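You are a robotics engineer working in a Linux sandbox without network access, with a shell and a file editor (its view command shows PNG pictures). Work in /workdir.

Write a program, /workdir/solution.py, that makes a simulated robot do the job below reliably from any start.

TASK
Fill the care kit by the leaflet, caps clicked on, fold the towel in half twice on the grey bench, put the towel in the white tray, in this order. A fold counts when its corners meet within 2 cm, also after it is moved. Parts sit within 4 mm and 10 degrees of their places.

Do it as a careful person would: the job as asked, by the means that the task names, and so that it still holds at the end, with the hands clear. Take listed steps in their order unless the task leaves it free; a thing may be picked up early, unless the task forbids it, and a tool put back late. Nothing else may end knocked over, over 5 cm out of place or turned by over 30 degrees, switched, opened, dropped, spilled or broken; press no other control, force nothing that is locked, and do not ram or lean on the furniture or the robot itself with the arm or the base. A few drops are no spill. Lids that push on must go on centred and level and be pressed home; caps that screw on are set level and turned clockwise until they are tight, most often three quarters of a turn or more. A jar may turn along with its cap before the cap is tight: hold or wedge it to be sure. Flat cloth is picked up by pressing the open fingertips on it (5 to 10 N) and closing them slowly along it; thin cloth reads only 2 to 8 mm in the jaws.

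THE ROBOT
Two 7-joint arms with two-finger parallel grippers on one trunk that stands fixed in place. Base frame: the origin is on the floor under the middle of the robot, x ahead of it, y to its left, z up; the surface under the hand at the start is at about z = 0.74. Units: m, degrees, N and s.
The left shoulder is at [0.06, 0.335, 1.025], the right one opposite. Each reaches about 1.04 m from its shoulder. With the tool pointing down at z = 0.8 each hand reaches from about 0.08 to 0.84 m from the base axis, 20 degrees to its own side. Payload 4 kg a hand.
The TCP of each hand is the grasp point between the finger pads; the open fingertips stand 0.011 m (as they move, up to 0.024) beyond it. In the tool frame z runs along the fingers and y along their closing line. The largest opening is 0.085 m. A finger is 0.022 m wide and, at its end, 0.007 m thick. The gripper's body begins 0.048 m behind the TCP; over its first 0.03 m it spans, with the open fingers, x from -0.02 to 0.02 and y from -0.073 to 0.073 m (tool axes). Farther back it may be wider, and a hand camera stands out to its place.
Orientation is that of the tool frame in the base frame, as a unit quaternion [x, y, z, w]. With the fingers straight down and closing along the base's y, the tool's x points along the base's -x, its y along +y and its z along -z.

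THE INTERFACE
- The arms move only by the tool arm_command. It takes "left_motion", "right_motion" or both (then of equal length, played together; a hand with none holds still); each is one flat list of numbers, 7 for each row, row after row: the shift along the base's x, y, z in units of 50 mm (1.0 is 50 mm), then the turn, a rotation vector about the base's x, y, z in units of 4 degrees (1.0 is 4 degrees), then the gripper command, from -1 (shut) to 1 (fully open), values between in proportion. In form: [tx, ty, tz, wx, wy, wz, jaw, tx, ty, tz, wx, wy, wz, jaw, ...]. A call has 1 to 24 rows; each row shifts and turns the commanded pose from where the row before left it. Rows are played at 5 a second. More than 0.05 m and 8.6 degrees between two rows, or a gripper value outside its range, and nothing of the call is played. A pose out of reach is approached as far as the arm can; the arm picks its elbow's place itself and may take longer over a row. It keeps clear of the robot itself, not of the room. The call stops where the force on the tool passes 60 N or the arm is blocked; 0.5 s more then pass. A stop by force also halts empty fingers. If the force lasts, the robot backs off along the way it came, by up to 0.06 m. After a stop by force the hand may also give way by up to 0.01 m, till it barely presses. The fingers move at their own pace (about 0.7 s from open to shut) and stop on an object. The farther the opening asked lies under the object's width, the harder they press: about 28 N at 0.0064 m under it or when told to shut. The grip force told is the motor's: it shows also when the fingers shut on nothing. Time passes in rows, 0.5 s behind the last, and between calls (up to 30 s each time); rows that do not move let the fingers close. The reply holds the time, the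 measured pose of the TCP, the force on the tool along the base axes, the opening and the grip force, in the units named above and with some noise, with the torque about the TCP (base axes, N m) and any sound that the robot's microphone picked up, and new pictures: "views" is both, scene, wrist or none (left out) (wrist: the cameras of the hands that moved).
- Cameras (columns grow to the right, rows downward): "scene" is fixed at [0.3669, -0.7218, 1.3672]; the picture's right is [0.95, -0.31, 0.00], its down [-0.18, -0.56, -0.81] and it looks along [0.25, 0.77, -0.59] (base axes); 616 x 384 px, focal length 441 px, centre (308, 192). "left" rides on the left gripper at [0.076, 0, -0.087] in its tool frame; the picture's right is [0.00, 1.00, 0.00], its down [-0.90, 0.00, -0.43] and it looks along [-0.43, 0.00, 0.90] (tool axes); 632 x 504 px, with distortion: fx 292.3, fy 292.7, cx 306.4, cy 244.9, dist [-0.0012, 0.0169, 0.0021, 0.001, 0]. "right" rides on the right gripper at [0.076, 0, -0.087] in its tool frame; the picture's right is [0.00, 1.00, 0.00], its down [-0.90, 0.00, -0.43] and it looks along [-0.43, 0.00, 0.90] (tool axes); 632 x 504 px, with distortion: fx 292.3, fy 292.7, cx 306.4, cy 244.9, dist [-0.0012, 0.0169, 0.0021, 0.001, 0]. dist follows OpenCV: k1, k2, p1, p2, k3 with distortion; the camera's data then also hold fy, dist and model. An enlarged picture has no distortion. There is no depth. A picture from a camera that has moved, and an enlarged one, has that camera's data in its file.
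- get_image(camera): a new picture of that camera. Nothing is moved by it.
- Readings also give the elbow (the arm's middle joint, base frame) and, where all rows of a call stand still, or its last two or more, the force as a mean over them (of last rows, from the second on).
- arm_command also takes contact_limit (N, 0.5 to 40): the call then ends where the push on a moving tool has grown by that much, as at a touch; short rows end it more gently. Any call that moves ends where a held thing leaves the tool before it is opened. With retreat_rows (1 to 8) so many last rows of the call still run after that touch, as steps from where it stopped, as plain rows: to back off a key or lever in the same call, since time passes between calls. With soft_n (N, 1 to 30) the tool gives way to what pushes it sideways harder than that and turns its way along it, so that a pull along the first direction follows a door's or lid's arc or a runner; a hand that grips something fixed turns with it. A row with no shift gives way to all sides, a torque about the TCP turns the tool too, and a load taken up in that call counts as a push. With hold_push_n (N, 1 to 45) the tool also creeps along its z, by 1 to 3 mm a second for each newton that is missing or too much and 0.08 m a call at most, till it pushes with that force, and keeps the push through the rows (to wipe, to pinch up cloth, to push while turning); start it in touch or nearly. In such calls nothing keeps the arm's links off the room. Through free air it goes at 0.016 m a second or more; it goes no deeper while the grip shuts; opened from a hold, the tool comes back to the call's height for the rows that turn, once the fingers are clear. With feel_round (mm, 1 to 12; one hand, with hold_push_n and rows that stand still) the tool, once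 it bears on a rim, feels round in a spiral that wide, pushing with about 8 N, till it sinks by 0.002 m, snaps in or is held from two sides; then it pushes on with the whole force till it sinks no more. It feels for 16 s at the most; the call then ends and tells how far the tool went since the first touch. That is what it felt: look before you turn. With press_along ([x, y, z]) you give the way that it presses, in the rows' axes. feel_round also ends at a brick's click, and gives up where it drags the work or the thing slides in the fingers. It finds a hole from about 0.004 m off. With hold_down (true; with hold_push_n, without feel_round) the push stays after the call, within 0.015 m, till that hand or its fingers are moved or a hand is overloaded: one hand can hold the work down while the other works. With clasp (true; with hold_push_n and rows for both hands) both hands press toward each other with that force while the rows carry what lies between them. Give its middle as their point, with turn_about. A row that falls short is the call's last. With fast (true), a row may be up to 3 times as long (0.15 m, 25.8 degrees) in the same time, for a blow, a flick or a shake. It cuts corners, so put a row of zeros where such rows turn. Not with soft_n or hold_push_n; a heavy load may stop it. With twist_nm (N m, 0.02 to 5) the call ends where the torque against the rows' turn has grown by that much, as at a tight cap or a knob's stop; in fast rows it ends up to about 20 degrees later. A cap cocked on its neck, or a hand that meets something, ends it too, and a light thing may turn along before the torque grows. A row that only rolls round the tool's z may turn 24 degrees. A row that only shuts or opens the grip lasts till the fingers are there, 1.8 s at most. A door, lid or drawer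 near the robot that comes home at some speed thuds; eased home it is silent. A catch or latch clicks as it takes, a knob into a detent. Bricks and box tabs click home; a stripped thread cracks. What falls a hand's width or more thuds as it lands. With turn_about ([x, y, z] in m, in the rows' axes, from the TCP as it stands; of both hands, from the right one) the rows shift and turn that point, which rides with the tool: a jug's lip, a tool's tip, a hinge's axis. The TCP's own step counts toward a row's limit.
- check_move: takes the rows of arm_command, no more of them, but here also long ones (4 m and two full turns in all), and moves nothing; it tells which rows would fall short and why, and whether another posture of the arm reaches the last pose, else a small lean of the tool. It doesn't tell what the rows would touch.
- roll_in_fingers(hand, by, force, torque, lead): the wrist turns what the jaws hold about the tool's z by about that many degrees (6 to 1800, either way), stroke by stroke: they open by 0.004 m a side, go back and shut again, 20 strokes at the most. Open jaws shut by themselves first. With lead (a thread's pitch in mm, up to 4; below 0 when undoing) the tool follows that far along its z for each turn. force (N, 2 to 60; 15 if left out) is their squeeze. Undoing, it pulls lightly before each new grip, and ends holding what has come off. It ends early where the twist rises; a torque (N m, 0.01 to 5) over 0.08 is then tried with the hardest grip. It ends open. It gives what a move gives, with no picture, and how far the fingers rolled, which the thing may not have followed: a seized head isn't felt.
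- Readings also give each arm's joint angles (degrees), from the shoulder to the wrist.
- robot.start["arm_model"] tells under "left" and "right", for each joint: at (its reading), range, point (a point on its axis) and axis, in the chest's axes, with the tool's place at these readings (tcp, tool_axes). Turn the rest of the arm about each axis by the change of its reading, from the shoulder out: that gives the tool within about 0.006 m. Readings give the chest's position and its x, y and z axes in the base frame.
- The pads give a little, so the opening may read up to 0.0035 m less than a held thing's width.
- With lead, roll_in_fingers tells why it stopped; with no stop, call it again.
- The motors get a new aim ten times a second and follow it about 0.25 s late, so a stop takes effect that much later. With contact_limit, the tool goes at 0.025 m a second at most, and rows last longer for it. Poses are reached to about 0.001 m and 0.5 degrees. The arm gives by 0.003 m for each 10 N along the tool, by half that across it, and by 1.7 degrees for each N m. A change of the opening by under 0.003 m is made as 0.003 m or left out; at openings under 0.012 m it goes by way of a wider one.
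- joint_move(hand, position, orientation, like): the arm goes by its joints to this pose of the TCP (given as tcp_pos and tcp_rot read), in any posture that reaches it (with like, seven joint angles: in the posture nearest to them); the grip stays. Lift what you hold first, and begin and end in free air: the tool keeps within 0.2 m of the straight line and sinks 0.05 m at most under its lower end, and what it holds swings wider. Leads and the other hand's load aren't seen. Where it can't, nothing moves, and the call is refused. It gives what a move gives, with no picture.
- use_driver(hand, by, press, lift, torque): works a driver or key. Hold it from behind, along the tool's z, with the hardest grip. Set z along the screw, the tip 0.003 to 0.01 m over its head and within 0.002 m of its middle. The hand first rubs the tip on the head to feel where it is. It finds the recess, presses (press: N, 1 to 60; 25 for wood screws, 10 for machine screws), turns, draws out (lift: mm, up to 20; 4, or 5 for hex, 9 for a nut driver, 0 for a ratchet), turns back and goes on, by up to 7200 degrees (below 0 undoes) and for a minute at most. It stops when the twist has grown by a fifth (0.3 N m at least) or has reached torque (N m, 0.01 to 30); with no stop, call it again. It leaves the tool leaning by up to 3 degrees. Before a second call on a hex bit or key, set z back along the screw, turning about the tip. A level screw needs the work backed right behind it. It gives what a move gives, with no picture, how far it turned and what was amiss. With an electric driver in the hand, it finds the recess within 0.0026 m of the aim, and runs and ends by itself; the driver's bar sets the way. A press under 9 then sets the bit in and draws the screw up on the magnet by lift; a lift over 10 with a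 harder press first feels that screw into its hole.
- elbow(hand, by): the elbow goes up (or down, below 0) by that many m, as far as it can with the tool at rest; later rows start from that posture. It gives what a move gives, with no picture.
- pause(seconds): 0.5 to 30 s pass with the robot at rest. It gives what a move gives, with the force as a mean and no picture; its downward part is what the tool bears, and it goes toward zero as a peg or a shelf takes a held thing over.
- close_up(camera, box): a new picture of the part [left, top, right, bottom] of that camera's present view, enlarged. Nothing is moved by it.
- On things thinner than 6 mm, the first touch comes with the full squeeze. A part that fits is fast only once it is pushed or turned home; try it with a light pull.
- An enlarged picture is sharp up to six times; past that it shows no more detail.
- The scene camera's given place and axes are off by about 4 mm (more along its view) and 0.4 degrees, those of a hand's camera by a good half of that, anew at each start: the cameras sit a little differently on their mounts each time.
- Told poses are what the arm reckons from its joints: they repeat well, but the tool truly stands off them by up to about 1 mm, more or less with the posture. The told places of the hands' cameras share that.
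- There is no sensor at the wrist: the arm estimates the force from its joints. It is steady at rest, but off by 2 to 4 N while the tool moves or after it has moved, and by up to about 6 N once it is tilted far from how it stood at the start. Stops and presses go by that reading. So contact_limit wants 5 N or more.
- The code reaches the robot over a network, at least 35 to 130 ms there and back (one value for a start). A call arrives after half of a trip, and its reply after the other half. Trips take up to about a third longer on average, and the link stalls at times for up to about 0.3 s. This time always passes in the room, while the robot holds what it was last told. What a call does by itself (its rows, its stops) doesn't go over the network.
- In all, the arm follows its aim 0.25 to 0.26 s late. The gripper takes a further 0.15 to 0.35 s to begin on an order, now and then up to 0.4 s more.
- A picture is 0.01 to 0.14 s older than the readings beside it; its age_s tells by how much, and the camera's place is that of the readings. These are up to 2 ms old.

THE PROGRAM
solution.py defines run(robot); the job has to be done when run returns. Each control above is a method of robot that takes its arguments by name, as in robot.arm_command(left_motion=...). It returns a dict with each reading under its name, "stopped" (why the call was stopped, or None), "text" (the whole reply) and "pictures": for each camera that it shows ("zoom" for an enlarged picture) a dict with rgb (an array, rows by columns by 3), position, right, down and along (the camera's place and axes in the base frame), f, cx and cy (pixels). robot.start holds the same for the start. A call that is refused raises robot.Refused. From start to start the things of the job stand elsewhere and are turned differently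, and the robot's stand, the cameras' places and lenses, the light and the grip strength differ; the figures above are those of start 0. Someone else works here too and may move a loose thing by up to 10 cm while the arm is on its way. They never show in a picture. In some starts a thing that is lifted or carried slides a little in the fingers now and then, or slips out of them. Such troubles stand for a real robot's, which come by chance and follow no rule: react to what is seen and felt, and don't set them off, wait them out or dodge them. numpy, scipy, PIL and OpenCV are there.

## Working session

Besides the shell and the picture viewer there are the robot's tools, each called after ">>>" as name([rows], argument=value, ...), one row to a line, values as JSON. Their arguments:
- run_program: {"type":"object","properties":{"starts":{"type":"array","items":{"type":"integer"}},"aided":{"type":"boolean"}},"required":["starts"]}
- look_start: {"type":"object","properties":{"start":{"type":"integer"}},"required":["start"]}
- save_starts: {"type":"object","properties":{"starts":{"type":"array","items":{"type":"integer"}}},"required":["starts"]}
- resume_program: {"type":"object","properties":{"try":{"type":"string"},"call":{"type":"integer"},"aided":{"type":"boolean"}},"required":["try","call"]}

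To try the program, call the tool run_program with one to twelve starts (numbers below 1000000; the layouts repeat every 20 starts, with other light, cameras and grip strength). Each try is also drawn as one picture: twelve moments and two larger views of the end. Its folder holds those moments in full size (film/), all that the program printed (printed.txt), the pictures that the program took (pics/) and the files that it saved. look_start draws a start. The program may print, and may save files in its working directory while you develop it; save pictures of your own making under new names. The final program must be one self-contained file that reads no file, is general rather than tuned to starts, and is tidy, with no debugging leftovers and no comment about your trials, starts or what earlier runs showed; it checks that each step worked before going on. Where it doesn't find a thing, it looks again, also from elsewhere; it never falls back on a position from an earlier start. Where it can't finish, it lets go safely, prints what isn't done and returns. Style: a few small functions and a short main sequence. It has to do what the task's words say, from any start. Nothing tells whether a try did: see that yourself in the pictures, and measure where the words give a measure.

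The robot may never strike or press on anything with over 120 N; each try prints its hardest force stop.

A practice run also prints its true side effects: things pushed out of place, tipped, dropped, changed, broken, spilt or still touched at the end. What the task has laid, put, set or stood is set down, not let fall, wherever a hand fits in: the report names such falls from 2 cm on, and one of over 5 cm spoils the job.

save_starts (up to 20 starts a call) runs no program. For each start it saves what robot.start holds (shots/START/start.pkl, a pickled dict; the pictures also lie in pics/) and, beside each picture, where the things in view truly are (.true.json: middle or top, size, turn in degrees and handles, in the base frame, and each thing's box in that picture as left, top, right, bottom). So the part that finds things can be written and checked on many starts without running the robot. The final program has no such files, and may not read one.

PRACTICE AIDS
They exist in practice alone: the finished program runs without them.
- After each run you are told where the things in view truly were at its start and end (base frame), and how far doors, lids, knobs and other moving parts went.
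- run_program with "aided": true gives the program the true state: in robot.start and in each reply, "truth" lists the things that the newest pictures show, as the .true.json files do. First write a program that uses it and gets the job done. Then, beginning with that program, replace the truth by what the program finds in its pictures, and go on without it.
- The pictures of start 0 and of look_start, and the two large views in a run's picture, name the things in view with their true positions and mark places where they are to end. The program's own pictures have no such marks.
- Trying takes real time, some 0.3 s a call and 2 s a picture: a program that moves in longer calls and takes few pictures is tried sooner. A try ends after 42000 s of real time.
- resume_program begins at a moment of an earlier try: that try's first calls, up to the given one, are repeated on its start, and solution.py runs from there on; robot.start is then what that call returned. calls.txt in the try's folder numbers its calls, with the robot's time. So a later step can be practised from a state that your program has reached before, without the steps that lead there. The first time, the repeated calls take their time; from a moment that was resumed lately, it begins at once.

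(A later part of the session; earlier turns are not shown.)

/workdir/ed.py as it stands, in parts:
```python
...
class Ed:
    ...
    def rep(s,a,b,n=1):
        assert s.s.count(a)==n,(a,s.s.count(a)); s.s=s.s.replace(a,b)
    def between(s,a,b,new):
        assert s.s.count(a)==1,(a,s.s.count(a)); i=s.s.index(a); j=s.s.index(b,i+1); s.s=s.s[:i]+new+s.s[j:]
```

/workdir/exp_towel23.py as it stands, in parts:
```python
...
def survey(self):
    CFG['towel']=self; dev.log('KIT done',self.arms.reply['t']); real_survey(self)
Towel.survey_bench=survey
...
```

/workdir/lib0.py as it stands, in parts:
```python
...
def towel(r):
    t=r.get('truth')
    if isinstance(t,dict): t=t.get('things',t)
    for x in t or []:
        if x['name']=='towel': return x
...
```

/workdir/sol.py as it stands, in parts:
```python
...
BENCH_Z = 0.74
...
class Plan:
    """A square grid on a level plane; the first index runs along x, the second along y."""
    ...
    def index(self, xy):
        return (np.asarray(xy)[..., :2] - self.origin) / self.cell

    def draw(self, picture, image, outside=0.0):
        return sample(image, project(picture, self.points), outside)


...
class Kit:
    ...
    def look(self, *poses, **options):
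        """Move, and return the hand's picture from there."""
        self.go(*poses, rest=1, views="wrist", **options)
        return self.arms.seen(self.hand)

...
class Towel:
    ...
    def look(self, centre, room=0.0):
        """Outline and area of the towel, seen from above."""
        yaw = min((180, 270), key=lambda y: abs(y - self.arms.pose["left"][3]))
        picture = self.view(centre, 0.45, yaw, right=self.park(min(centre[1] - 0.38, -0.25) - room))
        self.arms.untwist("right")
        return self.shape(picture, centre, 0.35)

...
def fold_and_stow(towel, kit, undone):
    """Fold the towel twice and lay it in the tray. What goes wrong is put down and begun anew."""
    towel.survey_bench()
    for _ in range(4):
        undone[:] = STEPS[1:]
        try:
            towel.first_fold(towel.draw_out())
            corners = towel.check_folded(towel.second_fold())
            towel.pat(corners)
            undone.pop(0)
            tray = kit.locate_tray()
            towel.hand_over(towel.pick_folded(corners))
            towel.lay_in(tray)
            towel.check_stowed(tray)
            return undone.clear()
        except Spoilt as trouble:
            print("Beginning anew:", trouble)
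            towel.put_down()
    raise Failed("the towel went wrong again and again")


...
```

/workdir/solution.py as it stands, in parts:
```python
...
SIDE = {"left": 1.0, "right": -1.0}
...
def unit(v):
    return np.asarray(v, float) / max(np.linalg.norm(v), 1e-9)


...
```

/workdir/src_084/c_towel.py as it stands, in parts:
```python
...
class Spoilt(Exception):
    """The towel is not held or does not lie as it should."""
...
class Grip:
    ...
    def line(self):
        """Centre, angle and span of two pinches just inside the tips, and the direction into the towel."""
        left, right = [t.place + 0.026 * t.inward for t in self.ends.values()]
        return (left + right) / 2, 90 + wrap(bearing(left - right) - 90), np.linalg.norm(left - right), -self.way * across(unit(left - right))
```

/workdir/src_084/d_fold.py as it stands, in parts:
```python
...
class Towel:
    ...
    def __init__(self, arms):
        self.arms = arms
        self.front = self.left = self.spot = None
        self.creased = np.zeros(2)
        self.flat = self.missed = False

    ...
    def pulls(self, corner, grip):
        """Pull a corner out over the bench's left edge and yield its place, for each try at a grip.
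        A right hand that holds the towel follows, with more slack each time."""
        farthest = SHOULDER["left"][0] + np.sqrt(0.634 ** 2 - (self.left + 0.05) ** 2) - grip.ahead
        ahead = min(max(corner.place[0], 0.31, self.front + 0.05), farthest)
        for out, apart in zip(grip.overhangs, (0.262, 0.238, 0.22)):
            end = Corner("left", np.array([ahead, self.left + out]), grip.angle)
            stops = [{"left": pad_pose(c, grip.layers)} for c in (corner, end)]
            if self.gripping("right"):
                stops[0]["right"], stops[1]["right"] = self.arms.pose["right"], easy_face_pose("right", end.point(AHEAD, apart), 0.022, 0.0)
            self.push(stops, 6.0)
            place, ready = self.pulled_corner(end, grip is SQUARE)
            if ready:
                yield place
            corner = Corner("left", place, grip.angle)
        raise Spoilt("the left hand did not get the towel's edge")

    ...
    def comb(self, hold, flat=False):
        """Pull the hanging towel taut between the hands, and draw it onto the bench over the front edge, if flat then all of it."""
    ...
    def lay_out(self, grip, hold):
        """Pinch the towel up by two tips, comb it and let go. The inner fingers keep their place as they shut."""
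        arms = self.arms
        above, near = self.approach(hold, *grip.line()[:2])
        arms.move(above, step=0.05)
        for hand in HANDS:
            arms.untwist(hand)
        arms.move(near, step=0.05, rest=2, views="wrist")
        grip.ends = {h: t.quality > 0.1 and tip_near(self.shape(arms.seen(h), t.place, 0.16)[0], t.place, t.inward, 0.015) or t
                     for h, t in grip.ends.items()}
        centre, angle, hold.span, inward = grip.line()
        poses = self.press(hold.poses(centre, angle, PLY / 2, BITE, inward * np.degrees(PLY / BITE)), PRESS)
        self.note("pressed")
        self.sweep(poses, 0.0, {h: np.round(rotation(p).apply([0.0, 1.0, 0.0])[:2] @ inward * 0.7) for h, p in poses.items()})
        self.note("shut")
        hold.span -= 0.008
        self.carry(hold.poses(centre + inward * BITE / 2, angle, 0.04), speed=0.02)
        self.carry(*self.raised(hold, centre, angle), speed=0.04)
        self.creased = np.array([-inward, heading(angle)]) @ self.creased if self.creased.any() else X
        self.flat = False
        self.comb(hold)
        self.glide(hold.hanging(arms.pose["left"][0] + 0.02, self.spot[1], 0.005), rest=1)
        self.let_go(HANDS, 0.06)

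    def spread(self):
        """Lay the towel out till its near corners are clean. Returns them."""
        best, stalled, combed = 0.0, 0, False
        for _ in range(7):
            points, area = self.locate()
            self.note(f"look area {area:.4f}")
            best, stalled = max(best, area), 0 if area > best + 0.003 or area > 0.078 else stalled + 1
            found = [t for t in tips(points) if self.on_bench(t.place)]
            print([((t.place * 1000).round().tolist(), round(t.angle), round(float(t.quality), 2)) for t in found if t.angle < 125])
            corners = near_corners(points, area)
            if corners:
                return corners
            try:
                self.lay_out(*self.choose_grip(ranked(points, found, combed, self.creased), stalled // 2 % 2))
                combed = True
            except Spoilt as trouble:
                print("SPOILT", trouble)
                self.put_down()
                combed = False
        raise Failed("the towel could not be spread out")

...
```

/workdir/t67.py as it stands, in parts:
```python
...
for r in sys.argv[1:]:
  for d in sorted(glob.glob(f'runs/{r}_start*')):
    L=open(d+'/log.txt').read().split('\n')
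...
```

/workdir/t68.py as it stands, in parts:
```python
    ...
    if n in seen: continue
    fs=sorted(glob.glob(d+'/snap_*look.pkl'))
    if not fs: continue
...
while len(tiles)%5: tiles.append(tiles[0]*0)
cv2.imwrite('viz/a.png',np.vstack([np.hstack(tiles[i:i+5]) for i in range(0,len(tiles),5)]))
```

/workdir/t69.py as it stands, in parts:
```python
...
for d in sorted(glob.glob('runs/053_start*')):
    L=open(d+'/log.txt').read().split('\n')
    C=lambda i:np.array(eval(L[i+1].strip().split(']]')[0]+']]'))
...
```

```bash
cd /workdir && cat > t70.py <<'E'
"""state after the first pinch pass, with what followed"""
import sys,glob,re,pickle,numpy as np,cv2
from sol import *
import sol; sol.print=lambda *a:None
tiles=[]
ds=[d for r in sys.argv[1:] for d in glob.glob(f'runs/{r}_start*')]
for d in sorted(ds,key=lambda d:(int(d[-3:])%20,int(d[5:8]))):
    L=open(d+'/log.txt').read().split('\n')
    seq=''.join('P' if l.startswith('pressed') else 'F' if l.startswith('held') else 'x' if l.startswith(('Beginning','SPOILT')) else '' for l in L[max([i for i,l in enumerate(L) if l.startswith('KIT done')],default=0):])
    fs=sorted(glob.glob(d+'/snap_*look.pkl'))
    if len(fs)<2: continue
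    s=pickle.load(open(fs[1],'rb')); 
    if 'left' not in s['wide']: continue
    pic=s['wide']['left']; c=s['corners']
    plan=Plan(c[:,:2].mean(0),0.2,0.0016,BENCH_Z+0.003)
    im=np.clip(plan.draw(pic,pic['rgb'].astype(np.float32)),0,255).astype(np.uint8)[:,:,::-1].copy()
    ix=lambda q:tuple(int(v) for v in plan.index(q)[::-1])
    for k in c: cv2.circle(im,ix(k),3,(0,255,0),-1)
    im=im[::-1,::-1].copy(); cv2.putText(im,f'{d[-3:]} {seq}',(4,16),0,0.55,(0,0,0) if seq=='PFF' else (255,0,0),2); tiles.append(im)
while len(tiles)%8: tiles.append(tiles[0]*0)
cv2.imwrite('viz/a.png',np.vstack([np.hstack(tiles[i:i+8]) for i in range(0,len(tiles),8)]))
print(len(tiles))
E
python3 t70.py 077 080 082 084
```

```text
48
```

View /workdir/viz/a.png

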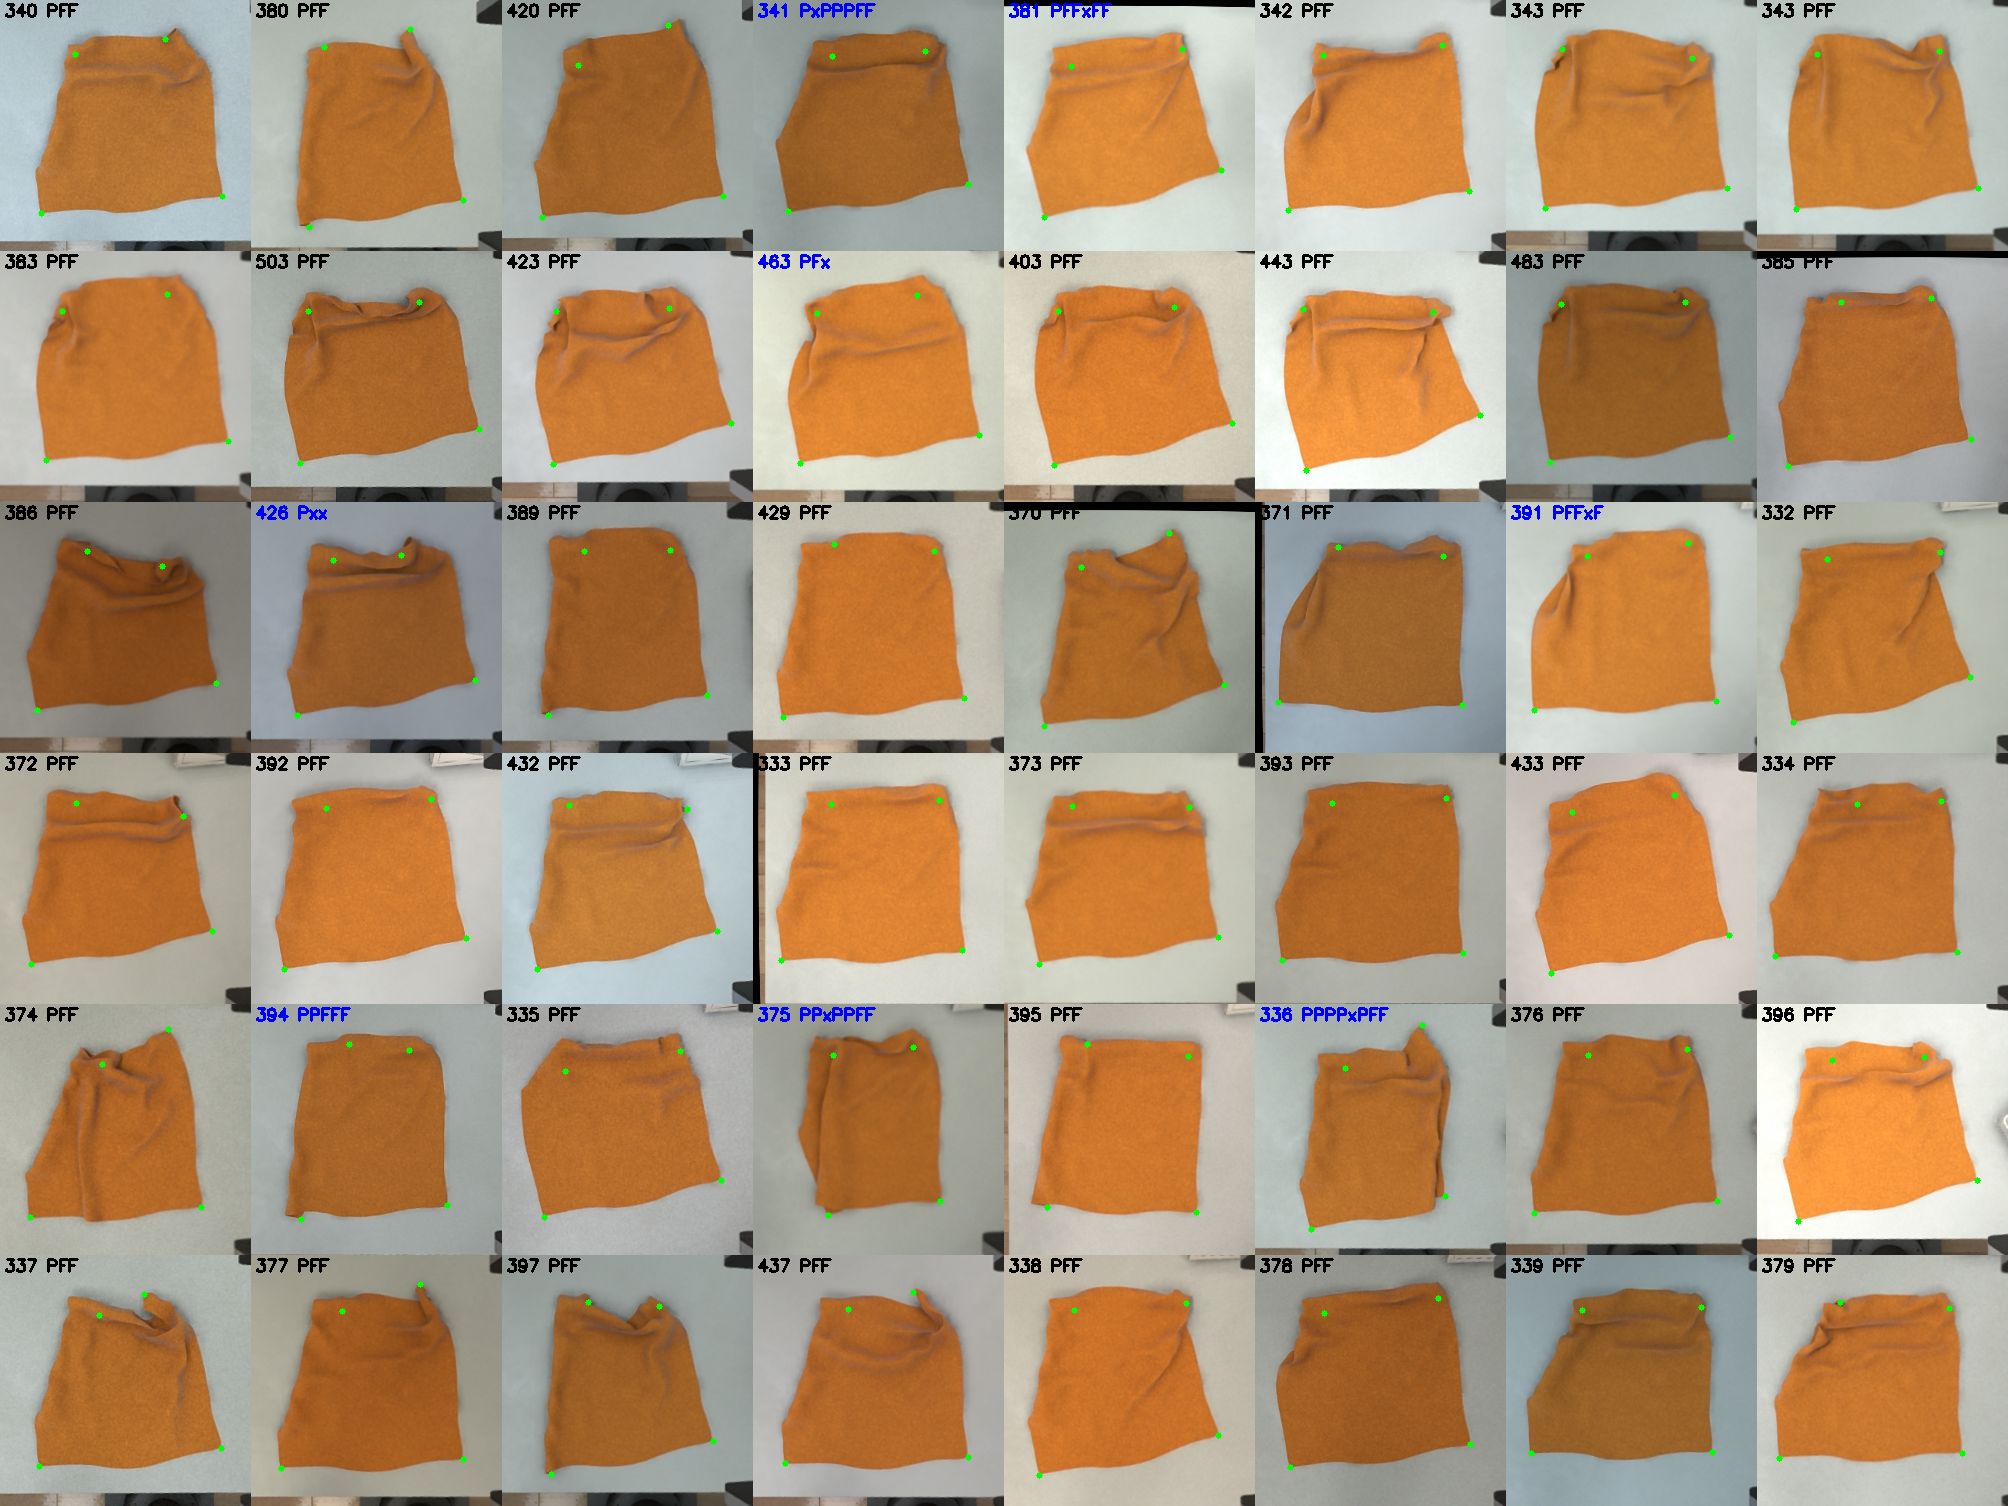

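```bash
cd /workdir && cat > t71.py <<'E'
import sys,glob,re,numpy as np
rows=[]
for r in sys.argv[1:]:
  for d in sorted(glob.glob(f'runs/{r}_start*')):
    L=open(d+'/log.txt').read().split('\n'); out=[]
    for i,l in enumerate(L):
        if 'tip err' in l:
            e=np.array(eval(l.split('err')[1])); fl=L[i-1].split('flank')[1].strip().replace(', ',',').replace('.0','')
            ro=next((x.split('off')[1].strip().replace(', ',',') for x in L[i+1:i+6] if 'right off' in x),'')
            if np.linalg.norm(e)>6: out.append(f'{len([x for x in L[:i] if x.startswith("held")])}: {fl} err {e.tolist()} {ro}')
            rows.append(np.linalg.norm(e))
    if out: print(d[5:8],d[-3:],int(d[-3:])%20,' | '.join(out))
print(len(rows),np.percentile(rows,[50,75,90,95]))
E
python3 t71.py 077 080 082 083 084 | cut -c1-260; for r in 077 080 082 083 084; do grep -H -E "^Beginning|^SPOILT" runs/${r}_start*/log.txt | sed 's/runs.//;s/.log.txt//'; done
```

```text
077 336 16 0: [-12,87,-19] 0.2 err [-23, 9, -94]  | 0: [-17,118,-42] 2.2 err [-28, 40, -117]  | 0: [-14,88,-19] 0 err [-25, 9, -94] 
077 341 1 0: [48,-24,-25] 3.1 err [16, -27, -4]  | 0: [47,-22,-35] 1.4 err [15, -26, -14]  | 1: [42,-2,-16] 0.1 err [-8, -8, 7] [[-34,12,-26]] w 2.0
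080 375 15 1: [28,-12,-12] 0.2 err [-4, -4, 5] [[-27,15,-27]] w 1.6
080 376 16 1: [-12,-20,-7] 0.5 err [9, -10, 0] [[-29,-11,-23]] w 1.6
080 381 1 2: [29,-1,-26] 0 err [-3, 3, -6] [[-24,1,-31]] w 1.5
082 391 11 1: [-9,-14,-11] 0.2 err [6, -13, -13] [[-11,0,-28]] w 1.5
082 393 13 1: [-13,-17,-14] 0 err [3, -2, -7] [[-31,0,-30]] w 1.7
082 395 15 0: [8,1,-14] 0 err [-6, 4, -5] [[-20,9,-28]] w 1.6 | 1: [-7,-12,-13] 0.2 err [-2, 4, -6] [[-19,1,-31]] w 1.6
083 406 6 1: [26,9,-32] 0.3 err [-15, 6, -9] [[-25,14,-45]] w 1.5
083 408 8 0: [19,-13,-12] 0.2 err [3, -7, 4] [[-24,1,-14]] w 2.2 | 2: [25,-14,-16] 0.1 err [2, -6, 3]  | 2: [41,-29,-32] 6.1 err [-18, 14, -9]  | 2: [39,-29,-41] 2.4 err [-20, 13, -18] 
083 412 12 0: [9,-2,1] 0.3 err [3, 5, -2] [[-25,5,-27]] w 1.5 | 1: [-15,-9,10] 0.2 err [5, 3, -2] [[-25,-11,-30],[50,38,-11]] w 1.5
083 415 15 0: [9,-10,-22] 0.2 err [-6, 0, 1] [[-20,12,-22]] w 1.5
083 419 19 1: [-1,-11,2] 0 err [7, -3, -2] [[-38,-1,-23]] w 1.7
083 423 3 0: [-16,-2,-12] 0.2 err [1, 3, -13] [[-18,3,-38]] w 1.6 | 1: [44,3,-31] 0.1 err [-1, 2, -6] [[-23,1,-28]] w 2.0
084 420 0 0: [14,-5,-11] 0.2 err [6, 0, 1] [[-28,4,-23]] w 1.5 | 1: [-4,-15,-6] 0 err [7, -1, 1] [[-26,-5,-22]] w 1.5
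084 426 6 0: [23,21,-38] 1.5 err [-10, 13, -19] [[-22,7,-52]] w 1.6 | 0: [20,15,-24] 0 err [-10, 2, -7] [[-24,8,-35]] w 1.6
084 429 9 0: [14,-2,-17] 0.2 err [1, 5, -4] [[-23,1,-28]] w 1.7 | 1: [-6,-13,-4] 0.3 err [2, 4, -5] [[-25,-2,-29]] w 1.7
138 [ 3.          5.33791171  9.85327013 24.60297626]
077_start336:Beginning anew: the right hand did not get the corner
077_start341:Beginning anew: the right hand did not get the corner
080_start375:SPOILT stopped in row 4 (right hand): the held thing left the tool; the commanded pose is now the measured one
080_start381:Beginning anew: the corners are not clean
082_start391:Beginning anew: the corners are not clean
083_start403:Beginning anew: the towel's corner did not come along
083_start403:Beginning anew: the right hand did not get all layers
083_start406:Beginning anew: the corners are not clean
083_start408:Beginning anew: the corners are not clean
083_start408:Beginning anew: the right hand did not get the corner
083_start416:Beginning anew: the right hand did not get the corner
084_start426:Beginning anew: the left hand did not get the towel's edge
084_start426:Beginning anew: the left hand did not get the towel's edge
084_start463:Beginning anew: the left hand did not get the towel's edge
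```

```bash
cd /workdir && rm -rf src && cp -r src_083b src && python3 - <<'E'
from ed import Ed
with Ed('src/d_fold.py') as e:
    e.rep("self.flat = self.missed = False","self.flat = self.missed = self.snagged = False")
    e.rep('''        raise Spoilt("the left hand did not get the towel's edge")''','''        self.snagged = True
        raise Spoilt("the left hand did not get the towel's edge")''')
    e.rep('''        self.flat = False
        self.comb(hold)''','''        self.flat = self.snagged = False
        self.comb(hold)''')
    e.rep('''            if corners:
                return corners''','''            if corners and not self.snagged:
                return corners''')
    e.rep('''"""Lay the towel out till its near corners are clean. Returns them."""''','''"""Lay the towel out till its near corners are clean, and anew if the left hand got no grip on it. Returns them."""''')
with Ed('src/c_towel.py') as e:
    e.between('        """Centre, angle and span of two pinches just inside the tips','        return (left + right) / 2, 90','''        """Centre, angle and span of two pinches just inside the tips, and the direction into the towel.
        A sharp lobe is pinched by its outer side, clear of a corner that may be tucked under it."""
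        left, right = [t.place + 0.026 * t.inward for t in self.ends.values()]
        left, right = [p + 0.007 * (t.angle < 70) * SIDE[h] * unit(left - right) for p, (h, t) in zip((left, right), self.ends.items())]
''')
E
./build.sh; python3 smoke_towel.py exp_towel23 7 2>&1 | tail -2 | cut -c1-100; ./freeze.sh exp_towel23 085
```

```text
7 141 292 {} GAPS {'tip': 0.028, 'rightgrip': 0.021, 'offered': 0.011, 'combed': 0.011, 'right off':
import sys; sys.path.insert(0,'/workdir')
import os, sol_085 as sol, dev, json, pickle, glob, copy
from sol_085 import *
```

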